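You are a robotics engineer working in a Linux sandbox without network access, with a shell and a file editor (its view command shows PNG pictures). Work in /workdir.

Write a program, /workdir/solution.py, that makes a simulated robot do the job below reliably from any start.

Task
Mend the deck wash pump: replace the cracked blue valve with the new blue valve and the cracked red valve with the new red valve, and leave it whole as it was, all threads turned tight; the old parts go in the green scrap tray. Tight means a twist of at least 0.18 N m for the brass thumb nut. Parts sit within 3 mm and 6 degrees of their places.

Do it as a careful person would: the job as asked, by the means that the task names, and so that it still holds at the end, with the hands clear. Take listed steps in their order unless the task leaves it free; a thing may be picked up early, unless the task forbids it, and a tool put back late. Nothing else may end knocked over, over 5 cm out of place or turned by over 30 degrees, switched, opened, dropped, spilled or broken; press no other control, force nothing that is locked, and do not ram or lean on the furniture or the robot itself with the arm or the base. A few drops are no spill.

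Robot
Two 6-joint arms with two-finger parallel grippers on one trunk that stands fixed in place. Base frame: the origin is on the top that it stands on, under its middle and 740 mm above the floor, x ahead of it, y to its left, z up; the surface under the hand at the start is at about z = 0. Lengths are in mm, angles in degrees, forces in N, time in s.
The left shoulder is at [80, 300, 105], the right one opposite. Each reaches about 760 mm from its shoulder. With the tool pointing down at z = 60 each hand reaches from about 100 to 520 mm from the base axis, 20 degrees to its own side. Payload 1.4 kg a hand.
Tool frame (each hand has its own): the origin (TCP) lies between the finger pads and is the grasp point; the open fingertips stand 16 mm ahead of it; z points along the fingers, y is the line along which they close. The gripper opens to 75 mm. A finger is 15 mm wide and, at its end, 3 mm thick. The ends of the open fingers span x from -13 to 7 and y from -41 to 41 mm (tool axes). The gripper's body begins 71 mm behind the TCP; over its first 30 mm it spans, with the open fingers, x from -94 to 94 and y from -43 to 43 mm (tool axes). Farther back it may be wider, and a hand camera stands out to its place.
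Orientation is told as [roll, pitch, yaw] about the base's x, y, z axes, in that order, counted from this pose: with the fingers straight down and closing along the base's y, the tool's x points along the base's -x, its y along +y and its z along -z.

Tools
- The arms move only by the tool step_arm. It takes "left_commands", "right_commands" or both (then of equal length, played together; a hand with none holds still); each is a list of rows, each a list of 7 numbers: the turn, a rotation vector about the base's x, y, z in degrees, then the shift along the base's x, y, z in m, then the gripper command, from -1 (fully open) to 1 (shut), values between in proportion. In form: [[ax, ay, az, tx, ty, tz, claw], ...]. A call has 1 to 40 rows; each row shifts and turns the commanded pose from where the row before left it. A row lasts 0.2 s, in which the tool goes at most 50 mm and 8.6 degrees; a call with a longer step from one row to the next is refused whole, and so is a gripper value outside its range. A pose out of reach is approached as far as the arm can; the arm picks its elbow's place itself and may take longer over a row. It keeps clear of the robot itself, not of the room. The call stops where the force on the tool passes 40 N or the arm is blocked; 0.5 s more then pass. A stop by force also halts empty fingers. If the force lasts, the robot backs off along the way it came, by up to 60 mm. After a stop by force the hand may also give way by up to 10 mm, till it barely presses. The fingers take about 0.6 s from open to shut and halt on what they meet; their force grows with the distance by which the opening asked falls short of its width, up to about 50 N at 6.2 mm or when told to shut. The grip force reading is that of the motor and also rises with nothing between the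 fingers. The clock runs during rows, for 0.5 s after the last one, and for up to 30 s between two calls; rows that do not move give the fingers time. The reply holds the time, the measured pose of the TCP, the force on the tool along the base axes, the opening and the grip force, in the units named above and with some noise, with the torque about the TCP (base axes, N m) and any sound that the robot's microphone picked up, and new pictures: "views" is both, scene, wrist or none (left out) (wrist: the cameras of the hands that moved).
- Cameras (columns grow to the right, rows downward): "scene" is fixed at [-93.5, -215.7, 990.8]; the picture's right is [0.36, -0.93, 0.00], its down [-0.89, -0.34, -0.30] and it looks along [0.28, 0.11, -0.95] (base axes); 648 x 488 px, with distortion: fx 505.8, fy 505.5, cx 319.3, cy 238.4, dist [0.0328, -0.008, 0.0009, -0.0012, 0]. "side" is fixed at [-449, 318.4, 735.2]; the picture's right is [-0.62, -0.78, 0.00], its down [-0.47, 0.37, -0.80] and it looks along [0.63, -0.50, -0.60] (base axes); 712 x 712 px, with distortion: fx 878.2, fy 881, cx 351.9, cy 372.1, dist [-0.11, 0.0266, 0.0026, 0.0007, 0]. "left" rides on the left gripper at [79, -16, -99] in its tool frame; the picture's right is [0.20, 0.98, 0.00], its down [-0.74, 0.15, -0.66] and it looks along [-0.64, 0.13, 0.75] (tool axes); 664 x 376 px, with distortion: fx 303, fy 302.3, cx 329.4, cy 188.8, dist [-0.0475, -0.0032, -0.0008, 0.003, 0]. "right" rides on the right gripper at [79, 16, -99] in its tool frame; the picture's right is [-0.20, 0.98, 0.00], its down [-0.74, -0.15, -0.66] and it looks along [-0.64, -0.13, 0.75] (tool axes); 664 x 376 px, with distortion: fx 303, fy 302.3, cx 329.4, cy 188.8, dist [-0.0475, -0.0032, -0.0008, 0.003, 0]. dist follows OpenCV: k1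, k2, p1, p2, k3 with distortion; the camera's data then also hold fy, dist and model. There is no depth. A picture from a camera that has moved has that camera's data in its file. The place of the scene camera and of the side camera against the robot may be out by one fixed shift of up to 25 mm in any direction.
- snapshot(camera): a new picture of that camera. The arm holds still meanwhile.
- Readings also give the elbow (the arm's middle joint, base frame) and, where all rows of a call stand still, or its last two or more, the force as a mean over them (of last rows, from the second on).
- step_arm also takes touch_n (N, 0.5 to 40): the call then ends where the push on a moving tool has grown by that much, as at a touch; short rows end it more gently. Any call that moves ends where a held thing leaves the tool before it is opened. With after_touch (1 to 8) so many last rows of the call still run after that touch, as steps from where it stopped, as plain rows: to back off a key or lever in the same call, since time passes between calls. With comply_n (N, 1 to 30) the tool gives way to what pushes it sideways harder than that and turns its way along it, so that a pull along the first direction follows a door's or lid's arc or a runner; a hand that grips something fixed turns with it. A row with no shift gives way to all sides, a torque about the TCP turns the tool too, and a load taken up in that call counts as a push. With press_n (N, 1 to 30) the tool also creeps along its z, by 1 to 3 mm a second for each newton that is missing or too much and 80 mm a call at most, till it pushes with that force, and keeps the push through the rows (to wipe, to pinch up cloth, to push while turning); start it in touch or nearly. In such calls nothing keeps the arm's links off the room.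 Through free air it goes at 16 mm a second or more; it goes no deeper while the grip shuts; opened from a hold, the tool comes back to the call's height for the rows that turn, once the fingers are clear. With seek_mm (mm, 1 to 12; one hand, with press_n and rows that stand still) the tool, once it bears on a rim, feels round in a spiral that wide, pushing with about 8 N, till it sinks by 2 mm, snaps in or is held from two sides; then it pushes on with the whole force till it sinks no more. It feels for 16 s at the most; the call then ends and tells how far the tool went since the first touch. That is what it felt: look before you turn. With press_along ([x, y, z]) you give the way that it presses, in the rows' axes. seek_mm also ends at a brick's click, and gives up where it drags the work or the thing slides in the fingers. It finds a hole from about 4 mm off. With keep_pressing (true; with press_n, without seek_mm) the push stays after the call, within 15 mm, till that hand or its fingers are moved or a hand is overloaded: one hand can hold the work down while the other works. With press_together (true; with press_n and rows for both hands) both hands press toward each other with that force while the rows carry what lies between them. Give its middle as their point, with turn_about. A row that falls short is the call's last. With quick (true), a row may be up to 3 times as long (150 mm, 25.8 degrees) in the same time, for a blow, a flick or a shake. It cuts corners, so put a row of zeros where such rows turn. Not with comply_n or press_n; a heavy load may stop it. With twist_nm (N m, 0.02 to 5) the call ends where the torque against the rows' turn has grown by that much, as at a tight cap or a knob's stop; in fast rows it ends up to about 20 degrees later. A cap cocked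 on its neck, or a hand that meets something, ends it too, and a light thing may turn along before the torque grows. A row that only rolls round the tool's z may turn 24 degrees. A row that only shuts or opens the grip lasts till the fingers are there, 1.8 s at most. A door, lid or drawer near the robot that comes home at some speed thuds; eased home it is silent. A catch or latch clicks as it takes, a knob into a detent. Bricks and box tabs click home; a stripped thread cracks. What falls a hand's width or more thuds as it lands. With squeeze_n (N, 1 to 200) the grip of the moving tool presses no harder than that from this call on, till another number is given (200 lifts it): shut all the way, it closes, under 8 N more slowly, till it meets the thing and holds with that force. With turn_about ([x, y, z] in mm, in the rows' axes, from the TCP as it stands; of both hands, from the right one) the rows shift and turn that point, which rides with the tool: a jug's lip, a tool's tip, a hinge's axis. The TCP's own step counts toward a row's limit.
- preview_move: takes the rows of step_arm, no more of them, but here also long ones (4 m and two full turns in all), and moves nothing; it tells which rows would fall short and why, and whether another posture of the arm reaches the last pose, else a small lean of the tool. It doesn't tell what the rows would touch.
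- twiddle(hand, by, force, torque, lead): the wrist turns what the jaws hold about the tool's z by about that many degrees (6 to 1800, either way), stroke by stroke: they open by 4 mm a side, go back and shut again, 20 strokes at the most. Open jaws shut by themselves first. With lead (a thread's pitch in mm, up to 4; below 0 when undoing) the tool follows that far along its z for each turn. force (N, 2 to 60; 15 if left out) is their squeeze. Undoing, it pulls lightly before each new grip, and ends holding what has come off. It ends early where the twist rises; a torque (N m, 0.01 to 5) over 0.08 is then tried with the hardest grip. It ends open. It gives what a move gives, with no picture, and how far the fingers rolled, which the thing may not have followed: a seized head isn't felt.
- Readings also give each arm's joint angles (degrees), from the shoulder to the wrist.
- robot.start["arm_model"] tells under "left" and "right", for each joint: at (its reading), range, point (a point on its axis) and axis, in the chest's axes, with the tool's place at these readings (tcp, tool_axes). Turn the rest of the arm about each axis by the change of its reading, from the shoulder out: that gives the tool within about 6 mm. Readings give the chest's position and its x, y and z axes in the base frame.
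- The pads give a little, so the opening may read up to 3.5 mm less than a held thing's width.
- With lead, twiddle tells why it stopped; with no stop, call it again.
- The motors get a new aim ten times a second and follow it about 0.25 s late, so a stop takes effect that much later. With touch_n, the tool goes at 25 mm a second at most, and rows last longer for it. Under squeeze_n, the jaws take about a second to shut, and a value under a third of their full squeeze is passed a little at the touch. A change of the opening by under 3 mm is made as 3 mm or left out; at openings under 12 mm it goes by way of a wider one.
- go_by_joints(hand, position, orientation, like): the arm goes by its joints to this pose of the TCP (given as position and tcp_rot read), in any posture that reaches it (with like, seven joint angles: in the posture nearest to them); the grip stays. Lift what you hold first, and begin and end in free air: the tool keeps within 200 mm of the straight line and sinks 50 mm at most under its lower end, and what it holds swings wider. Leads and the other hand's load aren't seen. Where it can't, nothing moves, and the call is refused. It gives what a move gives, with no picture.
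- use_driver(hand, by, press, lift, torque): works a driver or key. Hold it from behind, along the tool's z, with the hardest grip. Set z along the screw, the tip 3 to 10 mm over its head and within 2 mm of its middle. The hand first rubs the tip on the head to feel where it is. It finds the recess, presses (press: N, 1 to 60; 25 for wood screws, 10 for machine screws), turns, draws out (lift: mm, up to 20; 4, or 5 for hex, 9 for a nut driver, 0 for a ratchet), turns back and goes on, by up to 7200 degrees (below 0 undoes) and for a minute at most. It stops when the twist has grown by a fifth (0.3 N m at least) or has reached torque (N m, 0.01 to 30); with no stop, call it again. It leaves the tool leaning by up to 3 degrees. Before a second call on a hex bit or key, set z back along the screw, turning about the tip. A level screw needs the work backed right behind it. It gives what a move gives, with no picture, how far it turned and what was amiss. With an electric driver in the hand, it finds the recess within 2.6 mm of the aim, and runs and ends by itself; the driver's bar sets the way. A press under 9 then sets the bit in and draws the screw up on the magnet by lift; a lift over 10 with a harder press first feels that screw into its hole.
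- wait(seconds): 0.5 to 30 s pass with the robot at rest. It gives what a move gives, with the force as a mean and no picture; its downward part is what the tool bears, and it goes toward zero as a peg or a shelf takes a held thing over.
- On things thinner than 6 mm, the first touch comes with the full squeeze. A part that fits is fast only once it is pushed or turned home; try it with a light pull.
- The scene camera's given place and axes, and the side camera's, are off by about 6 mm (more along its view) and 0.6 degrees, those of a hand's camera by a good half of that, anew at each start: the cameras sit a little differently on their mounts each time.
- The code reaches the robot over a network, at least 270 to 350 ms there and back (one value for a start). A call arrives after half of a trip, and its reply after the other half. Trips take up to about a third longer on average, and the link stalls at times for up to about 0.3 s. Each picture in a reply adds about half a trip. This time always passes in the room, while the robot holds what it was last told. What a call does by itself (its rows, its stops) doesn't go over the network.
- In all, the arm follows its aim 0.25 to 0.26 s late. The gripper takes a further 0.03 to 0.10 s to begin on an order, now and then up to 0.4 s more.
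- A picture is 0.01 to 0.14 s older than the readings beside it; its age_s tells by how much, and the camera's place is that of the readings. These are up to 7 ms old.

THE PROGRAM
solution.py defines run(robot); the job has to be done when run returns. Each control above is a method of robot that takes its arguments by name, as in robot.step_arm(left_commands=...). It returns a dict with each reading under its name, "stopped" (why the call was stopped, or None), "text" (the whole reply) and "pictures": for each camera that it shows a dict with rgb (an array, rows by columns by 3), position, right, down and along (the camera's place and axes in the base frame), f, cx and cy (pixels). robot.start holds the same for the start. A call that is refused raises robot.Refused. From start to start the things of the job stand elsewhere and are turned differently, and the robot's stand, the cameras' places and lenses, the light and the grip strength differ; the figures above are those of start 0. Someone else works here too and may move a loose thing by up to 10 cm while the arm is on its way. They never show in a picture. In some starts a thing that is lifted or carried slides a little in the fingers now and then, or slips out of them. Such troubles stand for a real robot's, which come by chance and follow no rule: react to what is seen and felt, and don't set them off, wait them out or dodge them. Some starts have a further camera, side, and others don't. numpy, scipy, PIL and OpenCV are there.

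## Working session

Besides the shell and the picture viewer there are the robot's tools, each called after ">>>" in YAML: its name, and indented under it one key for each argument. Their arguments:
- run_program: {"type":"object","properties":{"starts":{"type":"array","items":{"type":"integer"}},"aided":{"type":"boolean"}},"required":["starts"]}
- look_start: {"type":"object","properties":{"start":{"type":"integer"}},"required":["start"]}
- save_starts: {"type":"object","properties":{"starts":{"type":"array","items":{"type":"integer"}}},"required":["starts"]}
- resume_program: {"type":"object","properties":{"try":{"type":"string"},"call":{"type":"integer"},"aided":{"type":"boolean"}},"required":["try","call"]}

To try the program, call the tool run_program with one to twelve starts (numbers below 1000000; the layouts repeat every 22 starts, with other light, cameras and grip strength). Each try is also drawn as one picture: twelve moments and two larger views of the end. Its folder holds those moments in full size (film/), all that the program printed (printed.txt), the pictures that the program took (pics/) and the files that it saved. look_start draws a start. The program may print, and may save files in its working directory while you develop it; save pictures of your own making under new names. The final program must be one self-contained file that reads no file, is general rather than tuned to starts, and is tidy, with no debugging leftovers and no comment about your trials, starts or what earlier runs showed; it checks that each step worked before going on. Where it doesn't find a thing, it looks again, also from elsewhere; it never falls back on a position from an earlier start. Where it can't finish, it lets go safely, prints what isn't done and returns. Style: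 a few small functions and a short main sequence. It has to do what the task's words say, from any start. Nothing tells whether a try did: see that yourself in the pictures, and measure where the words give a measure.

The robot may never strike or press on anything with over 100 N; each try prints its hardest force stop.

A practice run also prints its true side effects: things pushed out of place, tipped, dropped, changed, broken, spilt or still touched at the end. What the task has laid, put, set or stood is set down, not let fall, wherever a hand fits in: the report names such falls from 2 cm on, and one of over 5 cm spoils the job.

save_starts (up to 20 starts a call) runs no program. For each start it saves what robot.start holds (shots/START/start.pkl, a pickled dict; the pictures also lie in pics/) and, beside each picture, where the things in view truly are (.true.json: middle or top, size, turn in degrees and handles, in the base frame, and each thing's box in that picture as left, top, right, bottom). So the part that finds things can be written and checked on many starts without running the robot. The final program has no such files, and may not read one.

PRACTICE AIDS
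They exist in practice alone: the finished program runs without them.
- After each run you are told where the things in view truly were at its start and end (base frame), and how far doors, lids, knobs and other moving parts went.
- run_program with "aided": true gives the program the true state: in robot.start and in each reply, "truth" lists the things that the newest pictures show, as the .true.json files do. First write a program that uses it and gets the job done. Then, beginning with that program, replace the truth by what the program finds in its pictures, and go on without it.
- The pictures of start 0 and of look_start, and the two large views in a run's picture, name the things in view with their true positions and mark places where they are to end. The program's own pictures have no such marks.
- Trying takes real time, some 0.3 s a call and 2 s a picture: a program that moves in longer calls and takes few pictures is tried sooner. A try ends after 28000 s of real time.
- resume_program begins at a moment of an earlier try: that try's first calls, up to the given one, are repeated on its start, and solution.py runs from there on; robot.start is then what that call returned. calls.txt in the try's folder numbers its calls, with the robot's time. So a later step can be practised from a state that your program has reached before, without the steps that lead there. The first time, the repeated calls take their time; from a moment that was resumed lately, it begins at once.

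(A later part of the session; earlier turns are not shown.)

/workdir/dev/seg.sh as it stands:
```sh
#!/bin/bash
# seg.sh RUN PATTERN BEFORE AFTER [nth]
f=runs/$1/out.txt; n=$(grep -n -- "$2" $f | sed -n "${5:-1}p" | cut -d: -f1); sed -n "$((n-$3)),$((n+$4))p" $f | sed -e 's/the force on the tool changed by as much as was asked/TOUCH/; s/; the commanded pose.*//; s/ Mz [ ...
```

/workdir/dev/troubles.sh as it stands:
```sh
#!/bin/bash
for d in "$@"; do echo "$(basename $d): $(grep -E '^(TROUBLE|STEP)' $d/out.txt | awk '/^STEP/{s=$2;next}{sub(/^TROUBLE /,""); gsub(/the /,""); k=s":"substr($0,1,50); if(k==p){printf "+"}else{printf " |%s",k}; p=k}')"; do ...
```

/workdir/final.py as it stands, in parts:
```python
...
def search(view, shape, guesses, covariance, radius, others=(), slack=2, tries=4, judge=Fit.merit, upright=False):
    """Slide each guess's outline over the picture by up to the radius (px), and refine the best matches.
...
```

>>> run_program:
  starts: [124,127,116,118,121,122,123,125,128,129,130,131]
  aided: true

```text
start 124: the program ran to its end; ended at 1085 s after 518 calls; force stops 0; side effects: none; picture: runs/033_start124/film.png
truly, at the start (base frame, mm): deck wash pump middle [147.0, -15.0, 65.0], turned -74.0 degrees; new blue valve middle [81.0, -139.0, 13.0], turned -86.0 degrees; new red valve middle [108.0, -183.0, 13.0], turned -91.0 degrees; black pump head middle [149.0, -14.0, 120.0], turned -74.0 degrees; brass thumb nut middle [133.0, 42.0, 130.0], turned -74.0 degrees; brass thumb nut middle [165.0, -70.0, 130.0], turned -74.0 degrees; green scrap tray top [243.0, -200.0, 4.0], turned 89.0 degrees; green scrap tray middle [243.0, -200.0, 13.0], turned -91.0 degrees; pump leaflet middle [439.0, -100.0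, 133.0], turned -93.0 degrees; brown plug middle [342.0, -523.0, 7.0], turned 0.0 degrees; purple plug middle [256.0, -523.0, 7.0], turned 0.0 degrees; orange plug middle [299.0, -547.0, 7.0], turned 0.0 degrees; grey plug middle [213.0, -547.0, 7.0], turned 0.0 degrees
truly, at the end (base frame, mm): deck wash pump middle [146.0, -15.0, 65.0], turned -77.0 degrees; new blue valve middle [144.0, 7.0, 102.0], turned -147.0 degrees; new red valve middle [153.0, -37.0, 102.0], turned 41.0 degrees; black pump head middle [148.0, -15.0, 120.0], turned -77.0 degrees; brass thumb nut middle [135.0, 42.0, 130.0], turned 56.0 degrees; brass thumb nut middle [162.0, -71.0, 130.0], turned 48.0 degrees; cracked blue valve middle [250.0, -180.0, 17.0], turned -179.0 degrees; cracked red valve middle [244.0, -216.0, 17.0], turned -89.0 degrees; green scrap tray top [243.0, -200.0, 4.0], turned 89.0 degrees; green scrap tray middle [243.0, -200.0, 13.0], turned -91.0 degrees; purple plug middle [256.0, -523.0, 7.0], turned 0.0 degrees; pump leaflet middle [439.0, -100.0, 133.0], turned -93.0 degrees; grey plug middle [213.0, -547.0, 7.0], turned 0.0 degrees; brown plug middle [342.0, -523.0, 7.0], turned 0.0 degrees; orange plug middle [299.0, -547.0, 7.0], turned 0.0 degrees
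done

start 127: the program ran to its end; ended at 1109 s after 526 calls; force stops 0; side effects: none; picture: runs/033_start127/film.png
truly, at the start (base frame, mm): deck wash pump middle [140.0, -38.0, 65.0], turned -107.0 degrees; new blue valve middle [-70.0, -85.0, 13.0], turned -118.0 degrees; new red valve middle [30.0, -135.0, 13.0], turned -92.0 degrees; black pump head middle [142.0, -38.0, 120.0], turned -107.0 degrees; brass thumb nut middle [159.0, 17.0, 130.0], turned -107.0 degrees; brass thumb nut middle [126.0, -94.0, 130.0], turned -107.0 degrees; green scrap tray top [204.0, -217.0, 4.0], turned 84.0 degrees; green scrap tray middle [204.0, -217.0, 13.0], turned -96.0 degrees; pump leaflet middle [447.0, 47.0, 133.0], turned -111.0 degrees; brown plug middle [292.0, -523.0, 7.0], turned 0.0 degrees; orange plug middle [249.0, -547.0, 7.0], turned 0.0 degrees; purple plug middle [206.0, -523.0, 7.0], turned 0.0 degrees; grey plug middle [163.0, -547.0, 7.0], turned 0.0 degrees
truly, at the end (base frame, mm): deck wash pump middle [140.0, -38.0, 65.0], turned -108.0 degrees; new blue valve middle [149.0, -17.0, 102.0], turned 11.0 degrees; new red valve middle [136.0, -60.0, 102.0], turned -167.0 degrees; black pump head middle [142.0, -38.0, 120.0], turned -108.0 degrees; brass thumb nut middle [161.0, 17.0, 130.0], turned 4.0 degrees; brass thumb nut middle [125.0, -94.0, 130.0], turned 34.0 degrees; cracked blue valve middle [214.0, -196.0, 17.0], turned -179.0 degrees; cracked red valve middle [200.0, -234.0, 17.0], turned -90.0 degrees; green scrap tray top [204.0, -217.0, 4.0], turned 84.0 degrees; green scrap tray middle [204.0, -217.0, 13.0], turned -96.0 degrees; purple plug middle [206.0, -523.0, 7.0], turned 0.0 degrees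; brown plug middle [292.0, -523.0, 7.0], turned 0.0 degrees; orange plug middle [249.0, -547.0, 7.0], turned 0.0 degrees; grey plug middle [163.0, -547.0, 7.0], turned 0.0 degrees; pump leaflet middle [447.0, 47.0, 133.0], turned -111.0 degrees
done

start 116: the program ran to its end; ended at 1316 s after 599 calls; force stops 0; side effects: none; picture: runs/033_start116/film.png
truly, at the start (base frame, mm): deck wash pump middle [166.0, -16.0, 65.0], turned -96.0 degrees; new blue valve middle [-92.0, -104.0, 13.0], turned -97.0 degrees; new red valve middle [76.0, -133.0, 13.0], turned -97.0 degrees; black pump head middle [168.0, -17.0, 120.0], turned -96.0 degrees; brass thumb nut middle [174.0, 41.0, 130.0], turned -96.0 degrees; brass thumb nut middle [162.0, -74.0, 130.0], turned -96.0 degrees; green scrap tray top [166.0, -237.0, 4.0], turned 91.0 degrees; green scrap tray middle [166.0, -237.0, 13.0], turned -89.0 degrees; brown plug middle [292.0, -523.0, 7.0], turned 0.0 degrees; pump leaflet middle [405.0, -58.0, 133.0], turned -81.0 degrees; purple plug middle [206.0, -523.0, 7.0], turned 0.0 degrees; orange plug middle [249.0, -547.0, 7.0], turned 0.0 degrees; grey plug middle [163.0, -547.0, 7.0], turned 0.0 degrees
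truly, at the end (base frame, mm): deck wash pump middle [167.0, -16.0, 65.0], turned -96.0 degrees; new blue valve middle [172.0, 6.0, 102.0], turned 165.0 degrees; black pump head middle [169.0, -16.0, 120.0], turned -96.0 degrees; brass thumb nut middle [175.0, 42.0, 130.0], turned 15.0 degrees; brass thumb nut middle [164.0, -74.0, 130.0], turned 171.0 degrees; cracked blue valve middle [166.0, -214.0, 17.0], turned -91.0 degrees; cracked red valve middle [168.0, -264.0, 17.0], turned 105.0 degrees; green scrap tray top [166.0, -237.0, 4.0], turned 91.0 degrees; green scrap tray middle [166.0, -237.0, 13.0], turned -89.0 degrees; purple plug middle [206.0, -523.0, 7.0], turned 0.0 degrees; brown plug middle [292.0, -523.0, 7.0], turned 0.0 degrees; orange plug middle [249.0, -547.0, 7.0], turned 0.0 degrees; grey plug middle [163.0, -547.0, 7.0], turned 0.0 degrees; pump leaflet middle [407.0, -59.0, 133.0], turned -82.0 degrees
done

start 118: the program ran to its end; ended at 1720 s after 826 calls; force stops 0; side effects: none; picture: runs/033_start118/film.png
truly, at the start (base frame, mm): deck wash pump middle [186.0, -39.0, 65.0], turned -67.0 degrees; new blue valve middle [61.0, -87.0, 13.0], turned -63.0 degrees; new red valve middle [99.0, -190.0, 13.0], turned -87.0 degrees; black pump head middle [189.0, -38.0, 120.0], turned -67.0 degrees; brass thumb nut middle [166.0, 16.0, 130.0], turned -67.0 degrees; brass thumb nut middle [212.0, -91.0, 130.0], turned -67.0 degrees; green scrap tray top [250.0, -219.0, 4.0], turned 102.0 degrees; green scrap tray middle [250.0, -219.0, 13.0], turned -78.0 degrees; brown plug middle [342.0, -523.0, 7.0], turned 0.0 degrees; purple plug middle [256.0, -523.0, 7.0], turned 0.0 degrees; orange plug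 middle [299.0, -547.0, 7.0], turned 0.0 degrees; pump leaflet middle [452.0, 35.0, 133.0], turned -88.0 degrees; grey plug middle [213.0, -547.0, 7.0], turned 0.0 degrees
truly, at the end (base frame, mm): deck wash pump middle [188.0, -37.0, 65.0], turned -68.0 degrees; new blue valve middle [182.0, -16.0, 102.0], turned 41.0 degrees; new red valve middle [198.0, -58.0, 102.0], turned -8.0 degrees; black pump head middle [190.0, -36.0, 120.0], turned -68.0 degrees; brass thumb nut middle [169.0, 17.0, 130.0], turned -20.0 degrees; brass thumb nut middle [212.0, -90.0, 130.0], turned 99.0 degrees; cracked blue valve middle [253.0, -196.0, 17.0], turned -165.0 degrees; cracked red valve middle [260.0, -241.0, 17.0], turned -164.0 degrees; green scrap tray top [250.0, -219.0, 4.0], turned 102.0 degrees; green scrap tray middle [250.0, -219.0, 13.0], turned -78.0 degrees; purple plug middle [256.0, -523.0, 7.0], turned 0.0 degrees; grey plug middle [213.0, -547.0, 7.0], turned 0.0 degrees; brown plug middle [342.0, -523.0, 7.0], turned 0.0 degrees; orange plug middle [299.0, -547.0, 7.0], turned 0.0 degrees; pump leaflet middle [453.0, 35.0, 133.0], turned -88.0 degrees
done

start 121: the program ran to its end; ended at 1191 s after 749 calls; force stops 0; side effects: none; picture: runs/033_start121/film.png
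truly, at the start (base frame, mm): deck wash pump middle [156.0, -46.0, 65.0], turned -103.0 degrees; new blue valve middle [49.0, -79.0, 13.0], turned -100.0 degrees; new red valve middle [87.0, -175.0, 13.0], turned -128.0 degrees; black pump head middle [158.0, -47.0, 120.0], turned -103.0 degrees; brass thumb nut middle [171.0, 10.0, 130.0], turned -103.0 degrees; brass thumb nut middle [146.0, -103.0, 130.0], turned -103.0 degrees; green scrap tray top [221.0, -246.0, 4.0], turned 77.0 degrees; green scrap tray middle [221.0, -246.0, 13.0], turned -103.0 degrees; brown plug middle [342.0, -523.0, 7.0], turned 0.0 degrees; purple plug middle [256.0, -523.0, 7.0], turned 0.0 degrees; orange plug middle [299.0, -547.0, 7.0], turned 0.0 degrees; pump leaflet middle [503.0, 7.0, 133.0], turned -98.0 degrees; grey plug middle [213.0, -547.0, 7.0], turned 0.0 degrees
truly, at the end (base frame, mm): deck wash pump middle [155.0, -46.0, 65.0], turned -104.0 degrees; new blue valve middle [163.0, -24.0, 103.0], turned 8.0 degrees; new red valve middle [87.0, -175.0, 13.0], turned -128.0 degrees; black pump head middle [279.0, 189.0, 20.0], turned -29.0 degrees; brass thumb nut middle [280.0, 49.0, 8.0], turned -27.0 degrees; brass thumb nut middle [342.0, -269.0, 8.0], turned -110.0 degrees; cracked blue valve middle [219.0, -261.0, 17.0], turned -105.0 degrees; cracked red valve middle [230.0, -218.0, 17.0], turned -105.0 degrees; green scrap tray top [221.0, -246.0, 4.0], turned 77.0 degrees; green scrap tray middle [221.0, -246.0, 13.0], turned -103.0 degrees; purple plug middle [256.0, -523.0, 7.0], turned 0.0 degrees; grey plug middle [213.0, -547.0, 7.0], turned 0.0 degrees; brown plug middle [342.0, -523.0, 7.0], turned 0.0 degrees; orange plug middle [299.0, -547.0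, 7.0], turned 0.0 degrees; pump leaflet middle [503.0, 7.0, 133.0], turned -98.0 degrees
FAILED step 8 ch
  File "h_job", line 64, in pick
  File "f_arm", line 277, in approach
<run_path>.OutOfReach: the right hand finds no way in for the new red valve

start 122: the program ran to its end; ended at 1162 s after 535 calls; force stops 0; side effects: none; picture: runs/033_start122/film.png
truly, at the start (base frame, mm): deck wash pump middle [154.0, -37.0, 65.0], turned -85.0 degrees; new blue valve middle [-1.0, -150.0, 13.0], turned -121.0 degrees; new red valve middle [75.0, -167.0, 13.0], turned -63.0 degrees; black pump head middle [157.0, -37.0, 120.0], turned -85.0 degrees; brass thumb nut middle [152.0, 21.0, 130.0], turned -85.0 degrees; brass thumb nut middle [162.0, -95.0, 130.0], turned -85.0 degrees; green scrap tray top [177.0, -218.0, 4.0], turned 92.0 degrees; pump leaflet middle [377.0, 48.0, 133.0], turned -84.0 degrees; green scrap tray middle [177.0, -218.0, 13.0], turned -88.0 degrees; brown plug middle [292.0, -523.0, 7.0], turned 0.0 degrees; orange plug middle [249.0, -547.0, 7.0], turned 0.0 degrees; purple plug middle [206.0, -523.0, 7.0], turned 0.0 degrees; grey plug middle [163.0, -547.0, 7.0], turned 0.0 degrees
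truly, at the end (base frame, mm): deck wash pump middle [154.0, -37.0, 65.0], turned -88.0 degrees; new blue valve middle [156.0, -15.0, 102.0], turned 150.0 degrees; new red valve middle [157.0, -61.0, 102.0], turned -91.0 degrees; black pump head middle [156.0, -37.0, 120.0], turned -88.0 degrees; brass thumb nut middle [154.0, 21.0, 130.0], turned 69.0 degrees; brass thumb nut middle [159.0, -95.0, 130.0], turned 65.0 degrees; cracked blue valve middle [170.0, -243.0, 14.0], turned -168.0 degrees; cracked red valve middle [179.0, -197.0, 17.0], turned -117.0 degrees; green scrap tray top [177.0, -218.0, 4.0], turned 92.0 degrees; green scrap tray middle [177.0, -218.0, 13.0], turned -88.0 degrees; purple plug middle [206.0, -523.0, 7.0], turned 0.0 degrees; brown plug middle [292.0, -523.0, 7.0], turned 0.0 degrees; orange plug middle [249.0, -547.0, 7.0], turned 0.0 degrees; pump leaflet middle [377.0, 48.0, 133.0], turned -84.0 degrees; grey plug middle [163.0, -547.0, 7.0], turned 0.0 degrees
done

start 123: the program ran to its end; ended at 1149 s after 515 calls; force stops 0; side effects: none; picture: runs/033_start123/film.png
truly, at the start (base frame, mm): deck wash pump middle [163.0, -40.0, 65.0], turned -110.0 degrees; new blue valve middle [49.0, -168.0, 13.0], turned -68.0 degrees; new red valve middle [40.0, -70.0, 13.0], turned -122.0 degrees; black pump head middle [165.0, -41.0, 120.0], turned -110.0 degrees; brass thumb nut middle [186.0, 13.0, 130.0], turned -110.0 degrees; brass thumb nut middle [145.0, -95.0, 130.0], turned -110.0 degrees; green scrap tray top [217.0, -242.0, 4.0], turned 84.0 degrees; green scrap tray middle [217.0, -242.0, 13.0], turned -96.0 degrees; brown plug middle [342.0, -523.0, 7.0], turned 0.0 degrees; purple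 plug middle [256.0, -523.0, 7.0], turned 0.0 degrees; orange plug middle [299.0, -547.0, 7.0], turned 0.0 degrees; pump leaflet middle [449.0, -40.0, 133.0], turned -97.0 degrees
truly, at the end (base frame, mm): deck wash pump middle [163.0, -40.0, 65.0], turned -110.0 degrees; new blue valve middle [173.0, -20.0, 102.0], turned 152.0 degrees; new red valve middle [157.0, -63.0, 102.0], turned -38.0 degrees; black pump head middle [165.0, -40.0, 120.0], turned -111.0 degrees; brass thumb nut middle [186.0, 13.0, 130.0], turned 18.0 degrees; brass thumb nut middle [145.0, -95.0, 130.0], turned 20.0 degrees; cracked blue valve middle [221.0, -215.0, 17.0], turned -105.0 degrees; cracked red valve middle [217.0, -262.0, 17.0], turned -105.0 degrees; green scrap tray top [217.0, -242.0, 4.0], turned 84.0 degrees; green scrap tray middle [217.0, -242.0, 13.0], turned -96.0 degrees; purple plug middle [256.0, -523.0, 7.0], turned 0.0 degrees; grey plug middle [213.0, -547.0, 7.0], turned 0.0 degrees; brown plug middle [342.0, -523.0, 7.0], turned 0.0 degrees; orange plug middle [299.0, -547.0, 7.0], turned 0.0 degrees; pump leaflet middle [449.0, -40.0, 133.0], turned -97.0 degrees
done

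start 125: the program ran to its end; ended at 1114 s after 520 calls; force stops 0; side effects: none; picture: runs/033_start125/film.png
truly, at the start (base frame, mm): deck wash pump middle [153.0, -18.0, 65.0], turned -88.0 degrees; new blue valve middle [117.0, -250.0, 13.0], turned -93.0 degrees; new red valve middle [27.0, -167.0, 13.0], turned -63.0 degrees; black pump head middle [155.0, -18.0, 120.0], turned -88.0 degrees; brass thumb nut middle [154.0, 40.0, 130.0], turned -88.0 degrees; brass thumb nut middle [157.0, -76.0, 130.0], turned -88.0 degrees; green scrap tray top [221.0, -180.0, 4.0], turned 124.0 degrees; green scrap tray middle [221.0, -180.0, 13.0], turned -56.0 degrees; brown plug middle [342.0, -523.0, 7.0], turned 0.0 degrees; purple plug middle [256.0, -523.0, 7.0], turned 0.0 degrees; orange plug middle [299.0, -547.0, 7.0], turned 0.0 degrees; pump leaflet middle [494.0, -12.0, 133.0], turned -107.0 degrees; grey plug middle [213.0, -547.0, 7.0], turned 0.0 degrees
truly, at the end (base frame, mm): deck wash pump middle [152.0, -18.0, 65.0], turned -92.0 degrees; new red valve middle [154.0, -41.0, 102.0], turned 102.0 degrees; black pump head middle [154.0, -18.0, 120.0], turned -92.0 degrees; brass thumb nut middle [157.0, 40.0, 130.0], turned -51.0 degrees; brass thumb nut middle [153.0, -76.0, 130.0], turned 60.0 degrees; cracked blue valve middle [208.0, -160.0, 17.0], turned -134.0 degrees; cracked red valve middle [237.0, -196.0, 17.0], turned -150.0 degrees; green scrap tray top [221.0, -180.0, 4.0], turned 124.0 degrees; green scrap tray middle [221.0, -180.0, 13.0], turned -56.0 degrees; purple plug middle [256.0, -523.0, 7.0], turned 0.0 degrees; grey plug middle [213.0, -547.0, 7.0], turned 0.0 degrees; brown plug middle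 [342.0, -523.0, 7.0], turned 0.0 degrees; orange plug middle [299.0, -547.0, 7.0], turned 0.0 degrees; pump leaflet middle [494.0, -12.0, 133.0], turned -107.0 degrees
done

start 128: the program ran to its end; ended at 1047 s after 493 calls; force stops 0; side effects: none; picture: runs/033_start128/film.png
truly, at the start (base frame, mm): deck wash pump middle [140.0, -11.0, 65.0], turned -70.0 degrees; new blue valve middle [-18.0, -84.0, 13.0], turned -119.0 degrees; new red valve middle [59.0, -154.0, 13.0], turned -59.0 degrees; black pump head middle [142.0, -10.0, 120.0], turned -70.0 degrees; brass thumb nut middle [123.0, 44.0, 130.0], turned -70.0 degrees; brass thumb nut middle [162.0, -65.0, 130.0], turned -70.0 degrees; green scrap tray top [215.0, -205.0, 4.0], turned 107.0 degrees; green scrap tray middle [215.0, -205.0, 13.0], turned -73.0 degrees; brown plug middle [342.0, -523.0, 7.0], turned 0.0 degrees; pump leaflet middle [442.0, -11.0, 133.0], turned -81.0 degrees; purple plug middle [256.0, -523.0, 7.0], turned 0.0 degrees; orange plug middle [299.0, -547.0, 7.0], turned 0.0 degrees; grey plug middle [213.0, -547.0, 7.0], turned 0.0 degrees
truly, at the end (base frame, mm): deck wash pump middle [141.0, -10.0, 65.0], turned -72.0 degrees; new blue valve middle [135.0, 12.0, 102.0], turned 4.0 degrees; new red valve middle [150.0, -32.0, 102.0], turned -74.0 degrees; black pump head middle [143.0, -10.0, 120.0], turned -71.0 degrees; brass thumb nut middle [125.0, 45.0, 130.0], turned 74.0 degrees; brass thumb nut middle [162.0, -65.0, 130.0], turned 106.0 degrees; cracked blue valve middle [211.0, -184.0, 17.0], turned -112.0 degrees; cracked red valve middle [220.0, -226.0, 17.0], turned -74.0 degrees; green scrap tray top [215.0,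 -205.0, 4.0], turned 107.0 degrees; green scrap tray middle [215.0, -205.0, 13.0], turned -73.0 degrees; purple plug middle [256.0, -523.0, 7.0], turned 0.0 degrees; grey plug middle [213.0, -547.0, 7.0], turned 0.0 degrees; brown plug middle [342.0, -523.0, 7.0], turned 0.0 degrees; orange plug middle [299.0, -547.0, 7.0], turned 0.0 degrees; pump leaflet middle [442.0, -11.0, 133.0], turned -81.0 degrees
done

start 129: the program ran to its end; ended at 1108 s after 508 calls; force stops 0; side effects: none; picture: runs/033_start129/film.png
truly, at the start (base frame, mm): deck wash pump middle [151.0, -48.0, 65.0], turned -73.0 degrees; new blue valve middle [-61.0, -136.0, 13.0], turned -109.0 degrees; new red valve middle [46.0, -176.0, 13.0], turned -67.0 degrees; black pump head middle [154.0, -47.0, 120.0], turned -73.0 degrees; brass thumb nut middle [137.0, 8.0, 130.0], turned -73.0 degrees; brass thumb nut middle [171.0, -103.0, 130.0], turned -73.0 degrees; green scrap tray top [181.0, -258.0, 4.0], turned 74.0 degrees; green scrap tray middle [181.0, -258.0, 13.0], turned -106.0 degrees; brown plug middle [292.0, -523.0, 7.0], turned 0.0 degrees; pump leaflet middle [408.0, 0.0, 133.0], turned -93.0 degrees; orange plug middle [249.0, -547.0, 7.0], turned 0.0 degrees; purple plug middle [206.0, -523.0, 7.0], turned 0.0 degrees; grey plug middle [163.0, -547.0, 7.0], turned 0.0 degrees
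truly, at the end (base frame, mm): deck wash pump middle [152.0, -48.0, 65.0], turned -72.0 degrees; new blue valve middle [147.0, -26.0, 102.0], turned -134.0 degrees; new red valve middle [160.0, -70.0, 102.0], turned -167.0 degrees; black pump head middle [154.0, -47.0, 120.0], turned -73.0 degrees; brass thumb nut middle [136.0, 8.0, 130.0], turned 65.0 degrees; brass thumb nut middle [171.0, -103.0, 130.0], turned 89.0 degrees; cracked blue valve middle [191.0, -230.0, 17.0], turned -105.0 degrees; cracked red valve middle [177.0, -278.0, 17.0], turned -105.0 degrees; green scrap tray top [181.0, -258.0, 4.0], turned 74.0 degrees; green scrap tray middle [181.0, -258.0, 13.0], turned -106.0 degrees; purple plug middle [206.0, -523.0, 7.0], turned 0.0 degrees; brown plug middle [292.0, -523.0, 7.0], turned 0.0 degrees; orange plug middle [249.0, -547.0, 7.0], turned 0.0 degrees; grey plug middle [163.0, -547.0, 7.0], turned 0.0 degrees; pump leaflet middle [408.0, 0.0, 133.0], turned -93.0 degrees
done

start 130: the program ran to its end; ended at 1060 s after 515 calls; force stops 0; side effects: none; picture: runs/033_start130/film.png
truly, at the start (base frame, mm): deck wash pump middle [142.0, -27.0, 65.0], turned -106.0 degrees; new blue valve middle [-46.0, -161.0, 13.0], turned -120.0 degrees; new red valve middle [98.0, -152.0, 13.0], turned -95.0 degrees; black pump head middle [145.0, -28.0, 120.0], turned -106.0 degrees; brass thumb nut middle [161.0, 28.0, 130.0], turned -106.0 degrees; brass thumb nut middle [129.0, -84.0, 130.0], turned -106.0 degrees; green scrap tray top [195.0, -213.0, 4.0], turned 93.0 degrees; green scrap tray middle [195.0, -213.0, 13.0], turned -87.0 degrees; brown plug middle [292.0, -523.0, 7.0], turned 0.0 degrees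; pump leaflet middle [422.0, 7.0, 133.0], turned -83.0 degrees; orange plug middle [249.0, -547.0, 7.0], turned 0.0 degrees; purple plug middle [206.0, -523.0, 7.0], turned 0.0 degrees; grey plug middle [163.0, -547.0, 7.0], turned 0.0 degrees
truly, at the end (base frame, mm): deck wash pump middle [142.0, -27.0, 65.0], turned -107.0 degrees; new blue valve middle [151.0, -6.0, 102.0], turned 130.0 degrees; new red valve middle [137.0, -50.0, 102.0], turned -172.0 degrees; black pump head middle [143.0, -27.0, 120.0], turned -107.0 degrees; brass thumb nut middle [161.0, 28.0, 130.0], turned 24.0 degrees; brass thumb nut middle [128.0, -84.0, 130.0], turned 33.0 degrees; cracked blue valve middle [200.0, -194.0, 17.0], turned 180.0 degrees; cracked red valve middle [195.0, -229.0, 17.0], turned -90.0 degrees; green scrap tray top [195.0, -213.0, 4.0], turned 93.0 degrees; green scrap tray middle [195.0, -213.0, 13.0], turned -87.0 degrees; purple plug middle [206.0, -523.0, 7.0], turned 0.0 degrees; brown plug middle [292.0, -523.0, 7.0], turned 0.0 degrees; orange plug middle [249.0, -547.0, 7.0], turned 0.0 degrees; grey plug middle [163.0, -547.0, 7.0], turned 0.0 degrees; pump leaflet middle [422.0, 7.0, 133.0], turned -83.0 degrees
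done

start 131: the program ran to its end; ended at 1129 s after 521 calls; force stops 0; side effects: none; picture: runs/033_start131/film.png
truly, at the start (base frame, mm): deck wash pump middle [150.0, -24.0, 65.0], turned -98.0 degrees; new blue valve middle [13.0, -188.0, 13.0], turned -76.0 degrees; new red valve middle [120.0, -224.0, 13.0], turned -57.0 degrees; black pump head middle [152.0, -24.0, 120.0], turned -98.0 degrees; brass thumb nut middle [161.0, 33.0, 130.0], turned -98.0 degrees; brass thumb nut middle [144.0, -82.0, 130.0], turned -98.0 degrees; green scrap tray top [209.0, -256.0, 4.0], turned 79.0 degrees; green scrap tray middle [209.0, -256.0, 13.0], turned -101.0 degrees; pump leaflet middle [456.0, 35.0, 133.0], turned -100.0 degrees; brown plug middle [292.0, -523.0, 7.0], turned 0.0 degrees; orange plug middle [249.0, -547.0, 7.0], turned 0.0 degrees; purple plug middle [206.0, -523.0, 7.0], turned 0.0 degrees; grey plug middle [163.0, -547.0, 7.0], turned 0.0 degrees
truly, at the end (base frame, mm): deck wash pump middle [150.0, -24.0, 65.0], turned -98.0 degrees; new blue valve middle [156.0, -2.0, 102.0], turned 98.0 degrees; new red valve middle [149.0, -48.0, 102.0], turned 24.0 degrees; black pump head middle [153.0, -24.0, 120.0], turned -98.0 degrees; brass thumb nut middle [161.0, 33.0, 130.0], turned 31.0 degrees; brass thumb nut middle [145.0, -82.0, 130.0], turned 58.0 degrees; cracked blue valve middle [216.0, -228.0, 17.0], turned -104.0 degrees; cracked red valve middle [208.0, -274.0, 17.0], turned -105.0 degrees; green scrap tray top [209.0, -256.0, 4.0], turned 79.0 degrees; green scrap tray middle [209.0, -256.0, 13.0], turned -101.0 degrees; purple plug middle [206.0, -523.0, 7.0], turned 0.0 degrees; brown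 plug middle [292.0, -523.0, 7.0], turned 0.0 degrees; orange plug middle [249.0, -547.0, 7.0], turned 0.0 degrees; grey plug middle [163.0, -547.0, 7.0], turned 0.0 degrees; pump leaflet middle [456.0, 35.0, 133.0], turned -100.0 degrees
done
```

```bash
cd /workdir; bash dev/troubles.sh runs/033_*; grep -h '^in hand' runs/033_*/out.txt | awk '{print}' | tr -d '[]' | awk '{d=sqrt($3*$3+$4*$4+$5*$5); b=int(d); h[b]++} END{for(k in h) print k, h[k]}' | sort -n; grep -E '^(fit in|sought)' runs/033_*/out.txt | awk '$NF>3' | cut -c1-90
```

```text
033_start116:  |3:thumb nut has left fingers |6:new blue valve does not go into its place |6:new blue valve is not where it was++ |11:thumb nut has left fingers |11:thumb nut is not where it was+
033_start118:  |3:thumb nut has left fingers |3:thumb nut is not where it was+ |10:thumb nut has left fingers |10:thumb nut is not where it was+ |10:thumb nut has left fingers |10:fingers missed thumb nut+
033_start121:  |8:there is no room for this grasp on new red valve |8:right hand finds no way in for new red valve |8:left hand finds no way in for new red valve |8:right hand finds no way in for new red valve |8:left hand finds no way in for new red valve |8:right hand finds no way in for new red valve |8:left hand finds no way in for new red valve |8:right hand finds no way in for new red valve |8:left hand finds no way in for new red valve |8:right hand finds no way in for new red valve |8:left hand finds no way in for new red valve |8:right hand finds no way in for new red valve
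033_start122:  |5:cracked blue valve has left fingers |7:cracked red valve is not between fingers |9:pump head is not between fingers
033_start123:  |9:pump is not where it was+
033_start124:  |2:thumb nut has left fingers
033_start125:  |2:thumb nut has left fingers
033_start127:  |9:pump is not where it was
033_start128:  |5:cracked blue valve has left fingers
033_start129:  |9:pump is not where it was
033_start130: 
033_start131: 
0 46
1 5
2 20
3 5
4 1
5 2
runs/033_start125/out.txt:fit in new blue valve 8.667990393850658
runs/033_start127/out.txt:fit in new blue valve 6.992336239424802
runs/033_start129/out.txt:fit in new red valve 3.446655151539318
runs/033_start131/out.txt:fit in new blue valve 4.114570549513104
```

```bash
cd /workdir; for d in runs/033_start12[3457] runs/033_start116 runs/033_start131; do echo $d; grep -B5 '^in hand' $d/out.txt | python -c "
import sys,re
rows=[]
for l in sys.stdin:
    if l.startswith('[d'):
        m=re.search(r'\] (.*?) ([\d.]+) (\d+) col ([\d.]+) t(\d+).*?(err \[.*\])?\$',l); rows.append((m.group(1),float(m.group(2))*float(m.group(4)),m.group(6),l[1:5]))
    elif l.startswith('in hand'):
        w=[1,1.125,1.125,1.25,1.25]; k=max(range(len(rows)),key=lambda i:rows[i][1]/w[i]); print(' ',rows[0][3],rows[0][0][:12],' '.join('%.2f'%r[1] for r in rows),k,l.strip()[8:],'0:',rows[0][2],'k:',rows[k][2] if k else ''); rows=[]
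"; done
```

```text
runs/033_start123
  d054 cracked blue 0.12 0.09 0.11 0.02 0.08 0 [0. 0. 0.] 0: err [ 0.9 -2.1 -0.3] k: 
  d070 new blue val 0.22 0.12 0.14 0.08 0.13 0 [-0.    0.38  0.22] 0: err [-0.8  2.6  2.1] k: 
  d094 cracked red  0.12 0.12 0.12 0.09 0.05 0 [ 2.18 -0.05 -1.13] 0: err [ 2.3  1.4 -0.2] k: 
  d110 new red valv 0.45 0.15 0.23 0.03 0.02 0 [ 0.14 -0.12  0.3 ] 0: err [-3.3  6.7  5.5] k: 
  d157 thumb nut 0.38 0.26 0.45 0.09 0.29 2 [-1.84 -0.11  1.49] 0: err [-1.7  2.9 -0.5] k: err [-1.1  1.9 -2.2]
  d179 thumb nut 0.42 0.27 0.37 0.05 0.34 0 [-0.31 -0.12 -0.15] 0: err [-0.6  0.6 -2.1] k: 
runs/033_start124
  d065 cracked blue 0.12 0.08 0.08 0.03 0.11 0 [ 0.22 -0.78  0.07] 0: err [ 2.6  0.9 -0.6] k: 
  d081 new blue val 0.33 0.34 0.29 0.15 0.14 0 [ 0.49 -0.67  0.34] 0: err [-0.3  5.4  0.3] k: 
  d105 cracked red  0.09 0.04 0.08 0.04 0.02 0 [0. 0. 0.] 0: err [ 2.2  0.4 -0. ] k: 
  d121 new red valv 0.47 0.13 0.41 0.05 0.08 0 [-0.21  0.04 -0.38] 0: err [-2.2  2.8  0.5] k: 
  d160 thumb nut 0.28 0.23 0.32 0.08 0.22 2 [-1.76  0.32  2.02] 0: err [-1.1  4.8 -0.3] k: err [-0.6  3.4 -2.2]
  d190 thumb nut 0.38 0.27 0.39 0.09 0.07 0 [-0.1   0.04  0.85] 0: err [ 0.3 -1.1 -3. ] k: 
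runs/033_start125
  d060 cracked blue 0.09 0.11 0.12 0.12 0.07 2 [-1.71 -0.76  1.72] 0: err [ 3.7  0.6 -2.2] k: err [ 3.4  3.4 -1.8]
  d076 new blue val 0.40 0.24 0.16 0.08 0.06 0 [0.09 1.27 1.11] 0: err [-2.2 -1.6  1.9] k: 
  d108 cracked red  0.08 0.08 0.08 0.05 0.13 4 [0. 0. 0.] 0: err [ 0.8  1.6 -0.9] k: err [ 2.5  5.9 -2.2]
  d124 new red valv 0.39 0.15 0.36 0.12 0.14 0 [-0.18 -0.43 -0.72] 0: err [-3.1  4.3  2.9] k: 
  d159 thumb nut 0.30 0.21 0.36 0.06 0.02 2 [-1.9  -0.63  2.33] 0: err [-3.3  2.6 -1.1] k: err [-1.8  2.9 -2.8]
  d193 thumb nut 0.33 0.23 0.41 0.10 0.26 2 [-1.85  0.07  1.82] 0: err [-0.9  0.2 -1.2] k: err [ 0.   1.2 -2.9]
runs/033_start127
  d056 cracked blue 0.11 0.09 0.03 0.03 0.11 0 [-0.04  0.16 -0.12] 0: err [-1.1 -1.  -0.4] k: 
  d072 new blue val 0.47 0.34 0.45 0.15 0.11 0 [-0.02 -0.03  0.4 ] 0: err [-2.3  2.   5.5] k: 
  d100 cracked red  0.08 0.13 0.10 0.09 0.04 1 [ 2.69 -1.21 -0.64] 0: err [ 1.1  1.4 -2.1] k: err [ 0.9 -0.9 -0.4]
  d116 new red valv 0.34 0.35 0.31 0.16 0.19 0 [ 0.18 -0.06 -0.14] 0: err [-1.9  3.   1.7] k: 
  d153 thumb nut 0.41 0.23 0.44 0.05 0.08 0 [-0.4  -1.14  0.52] 0: err [-2.3  1.9 -2.8] k: 
  d171 thumb nut 0.33 0.25 0.40 0.08 0.26 2 [-1.88  0.11  2.11] 0: err [-3.1 -2.1 -2.2] k: err [-1.7 -2.7 -3.9]
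runs/033_start116
  d053 thumb nut 0.31 0.10 0.30 0.04 0.08 0 [-0.46  0.37 -0.42] 0: err [-2.1  0.8 -1.2] k: 
  d084 cracked blue 0.05 0.09 0.11 0.08 0.03 2 [-1.82 -0.64  1.55] 0: err [ 0.   1.8 -1.6] k: err [ 0.2  4.3 -1.6]
  d100 new blue val 0.33 0.27 0.32 0.10 0.13 0 [-0.02  0.17  0.17] 0: err [-4.3  3.7  3.3] k: 
  d166 cracked red  0.14 0.15 0.06 0.08 0.04 0 [0.1  0.01 0.04] 0: err [ 0.8  2.7 -0.6] k: 
  d182 new red valv 0.39 0.28 0.36 0.13 0.11 0 [0.26 0.41 0.68] 0: err [-1.   4.3  0.2] k: 
  d223 thumb nut 0.38 0.24 0.40 0.06 0.08 0 [-0.33  0.16  0.44] 0: err [-2.3  2.6 -1.9] k: 
  d245 thumb nut 0.26 0.21 0.44 0.10 0.30 2 [-2.05 -0.25  1.7 ] 0: err [-1.8 -1.1 -0.3] k: err [-0.5 -1.8 -2.4]
  d288 thumb nut 0.43 0.22 0.47 0.09 0.06 0 [-0.16 -0.2   0.79] 0: err [-1.1 -0.3 -1. ] k: 
runs/033_start131
  d057 cracked blue 0.12 0.08 0.12 0.04 0.12 0 [ 0.   -0.84 -0.36] 0: err [ 0.3 -2.3 -0.1] k: 
  d082 new blue val 0.16 0.19 0.07 0.15 0.05 1 [ 2.04 -0.86 -0.59] 0: err [-1.1  3.1  4.4] k: err [-0.3  2.7  6.5]
  d114 cracked red  0.11 0.09 0.12 0.09 0.10 0 [0. 0. 0.] 0: err [ 1.8  2.1 -1.1] k: 
  d130 new red valv 0.32 0.29 0.32 0.05 0.11 0 [0.11 0.17 0.43] 0: err [-0.6 -1.8  0.8] k: 
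  d167 thumb nut 0.25 0.18 0.36 0.08 0.03 2 [-1.7   0.96  2.55] 0: err [-2.8  2.  -0.9] k: err [-1.2  1.4 -3.1]
  d193 thumb nut 0.25 0.24 0.23 0.17 0.07 0 [-0.05 -0.18  0.84] 0: err [-3.4 -0.4 -3.3] k: 
```

```bash
cd /workdir; W=190 bash dev/seg.sh runs/033_start116 'does not go into' 42 6 2>/dev/null | cut -c1-190 || cat dev/seg.sh
```

```text
(no output)
```

```bash
cd /workdir; cat dev/seg.sh; n=$(grep -n 'does not go into' runs/033_start116/out.txt | head -1 | cut -d: -f1); sed -n "$((n-34)),$((n+16))p" runs/033_start116/out.txt | cut -c1-170
```

```text
#!/bin/bash
# seg.sh RUN PATTERN BEFORE AFTER [nth]
f=runs/$1/out.txt; n=$(grep -n -- "$2" $f | sed -n "${5:-1}p" | cut -d: -f1); sed -n "$((n-$3)),$((n+$4))p" $f | sed -e 's/the force on the tool changed by as much as was asked/TOUCH/; s/; the commanded pose.*//; s/ Mz [-0-9.]*//; s/, approached as far as the arm can//' | cut -c1-${W:-170}
[d103 #248] new blue valve 0.15 11 col 0.68 t0 d [-0.64 -0.42  2.01] true [-92.0, -103.0, 13.0] y-97 t0 err [0.1 3.6 5.5]
[d104 #248] new blue valve 0.17 8 col 0.79 t0 d [ 0.42  0.69 -1.1 ] true [-92.0, -103.0, 13.0] y-97 t0 err [-8.9  4.4  2.4]
in hand [-0.02  0.17  0.17]
  #249 step r 16  t566.7 p[-102.1, -100.0, 141.0] F[0.6, 0.2, 0.1] Mz 0.0 w12.4 
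[d105 #250] new blue valve 0.45 28 col 0.81 t0 d [-0.14  0.05  0.18] true [-94.0, -102.0, 115.0] y-97 t0 err [-2.9  3.2  3.6]
[d106 #250] new blue valve 0.43 26 col 0.84 t0 d [-0.9   0.11  3.1 ] true [-94.0, -102.0, 115.0] y-97 t0 err [-3.7  3.3  2.5]
[d107 #250] new blue valve 0.14 11 col 0.54 t0 d [ 0.57  0.39 -1.55] true [-94.0, -102.0, 115.0] y-97 t0 err [-2.2  3.5 -6.2]
  #252 step r 28  t575.4 p[167.0, 6.0, 179.4] F[-0.1, -0.5, -0.3] Mz 0.01 w12.4 
  #253 step r 4 {'touch_n': 10} t577.7 p[166.8, 9.1, 148.0] F[0.1, 2.4, -0.6] Mz 0.02 w12.7 
[d108 #254] pump right 0.55 116 [ 0.11  0.06  0.25  0.23 -0.89  0.01]
[d109 #254] new blue valve 0.38 22 col 0.83 t0 d [ 0.63 -0.03  0.52] true [173.0, 7.0, 125.0] y164 t1 err [ 0.1  2.6 -0.6]
[d110 #254] new blue valve 0.33 19 col 0.82 t0 d [0.81 0.68 3.31] true [173.0, 7.0, 125.0] y164 t1 err [ 0.3  3.3 -1.8]
[d111 #254] new blue valve 0.13 11 col 0.53 t0 d [-0.17 -0.41 -1.4 ] true [173.0, 7.0, 125.0] y164 t1 err [ -0.7   2.2 -10.5]
line up new blue valve [-0.16  0.07 -0.13  0.45 -1.83  7.87]
  #255 step r 2 {'touch_n': 10} t580.2 p[165.1, 9.1, 139.6] F[1.3, 1.7, 1.2] Mz 0.02 w12.7 
  #256 step r 2 {'touch_n': 10} t581.5 p[164.8, 9.1, 140.1] F[1.4, 1.3, 0.2] Mz -0.02 w12.7 
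[d112 #257] pump right 0.53 124 [ 0.07  0.01  0.23  0.11 -0.85  0.08]
[d113 #257] new blue valve 0.31 19 col 0.85 t0 d [ 0.57 -0.21  0.1 ] true [171.0, 7.0, 116.0] y165 t1 err [0.3 2.4 0. ]
[d114 #257] new blue valve 0.12 9 col 0.65 t0 d [ 0.47 -0.72 -1.55] true [171.0, 7.0, 116.0] y165 t1 err [ 0.2  1.9 -5.6]
[d115 #257] new blue valve 0.07 4 col 0.59 t0 d [ 0.83 -0.26 -0.04] true [171.0, 7.0, 116.0] y165 t1 err [ 0.5  2.4 -8.1]
line up new blue valve [ 0.25 -0.15  0.28  0.23  0.02 -0.55]
  #258 step r 9 {'touch_n': 6} t585.2 p[164.8, 8.7, 126.0] F[-1.2, -1.1, -0.2] Mz -0.02 w12.7 stopped in row 9 (right hand): TOUCH
fit in new blue valve -0.7522543931547858
  #259 step r 1  t586.8 p[164.8, 8.6, 126.0] F[0.3, -0.7, -0.1] Mz 0.0 w18.6 
  #260 step r 4  t588.5 p[165.0, 8.7, 150.3] F[-0.7, -0.9, -0.1] Mz -0.01 w18.6 
[d116 #261] pump right 0.56 131 [-0.   -0.13 -0.03  0.15  0.03 -0.33]
[d117 #261] new blue valve 0.37 28 col 0.44 t0 d [-0.47 -1.08  0.  ] true [171.0, 6.0, 103.0] y165 t0 err [ 0.1  2.1 -0.5]
[d118 #261] new blue valve 0.36 28 col 0.44 t0 d [-0.48 -1.08  0.  ] true [171.0, 6.0, 103.0] y165 t0 err [ 0.1  2.1 -0.5]
[d119 #261] new blue valve 0.26 28 col 0.39 t0 d [0.25 2.17 0.36] true [171.0, 6.0, 103.0] y165 t0 err [-3.  -5.8  9.9]
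[d120 #261] new blue valve 0.19 14 col 0.46 t90 d [11.31 -3.97  1.99] true [171.0, 6.0, 103.0] y165 t0 err [ 0.5 -0.5 10.7]
[d121 #261] new blue valve 0.20 20 col 0.41 t110 d [-3.55 13.87  2.78] true [171.0, 6.0, 103.0] y165 t0 err [-8.9 -0.8 10.5]
[d122 #261] new blue valve 0.32 20 col 0.45 t180 d [ 1.27  1.63 -1.53] true [171.0, 6.0, 103.0] y165 t0 err [-2.  -6.4  7.2]
  #262 step r 5  t593.4 p[164.8, 8.5, 178.2] F[-0.5, -1.5, -2.1] Mz 0.02 w18.6 
fitted new blue valve [  0.65 180.     0.   192.02  -0.38  32.67]
TROUBLE the new blue valve does not go into its place
  #263 step r 1  t594.7 p[165.2, 8.5, 177.9] F[0.0, -0.7, -0.3] Mz 0.03 w41.6 
  #264 step r 2  t596.0 p[165.6, 8.8, 183.5] F[0.3, -0.7, -1.5] Mz 0.02 w41.6 
  #266 step r 8  t604.2 p[163.1, -6.2, 258.6] F[-0.6, 0.6, 1.2] Mz -0.04 w44.6 
  #267 step r 9 {'touch_n': 10} t609.0 p[162.9, -5.2, 165.4] F[-0.6, 0.6, 0.4] Mz 0.01 w44.6 
[d123 #268] new blue valve 0.27 22 col 0.70 t0 d [ 1.18 -0.48  0.  ] true [171.0, 6.0, 103.0] y165 t0 err [ 1.8  2.7 -0.5]
[d124 #268] new blue valve 0.28 30 col 0.66 t0 d [-0.5  -0.65 -2.02] true [171.0, 6.0, 103.0] y165 t0 err [ -0.9 -13.9   7.5]
[d125 #268] new blue valve 0.18 19 col 0.64 t90 d [23.61 13.93 -0.84] true [171.0, 6.0, 103.0] y165 t0 err [ 1.2 -7.5  7.9]
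[d126 #268] new blue valve 0.14 13 col 0.66 t110 d [13.89 14.46 -4.32] true [171.0, 6.0, 103.0] y165 t0 err [  0.2 -10.5   3.4]
[d127 #268] new blue valve 0.21 14 col 0.53 t180 d [ 0.08 -0.17 -3.5 ] true [171.0, 6.0, 103.0] y165 t0 err [ -0.3 -13.5   5.2]
TROUBLE the new blue valve is not where it was
  #269 step r 1  t613.0 p[162.8, -5.5, 165.1] F[-0.8, 0.9, 0.8] Mz -0.01 w44.6 
  #270 step r 4  t614.7 p[163.4, -3.6, 187.7] F[-0.1, -1.7, -1.0] Mz -0.01 w44.6 
  #272 step r 11  t626.2 p[163.0, -9.3, 182.9] F[-0.1, -1.9, -1.8] Mz 0.01 w18.6 
  #273 step r 2 {'touch_n': 10} t627.6 p[162.7, -8.1, 182.8] F[-0.7, -1.5, -1.8] Mz 0.01 w18.6 
  #274 step r 2 {'touch_n': 10} t628.9 p[162.9, -8.8, 182.0] F[0.2, 0.9, 0.4] Mz 0.01 w18.6 
[d128 #275] new blue valve 0.37 24 col 0.48 t0 d [ 0.93 -1.55 -0.  ] true [171.0, 6.0, 103.0] y165 t0 err [ 1.5  1.6 -0.5]
```

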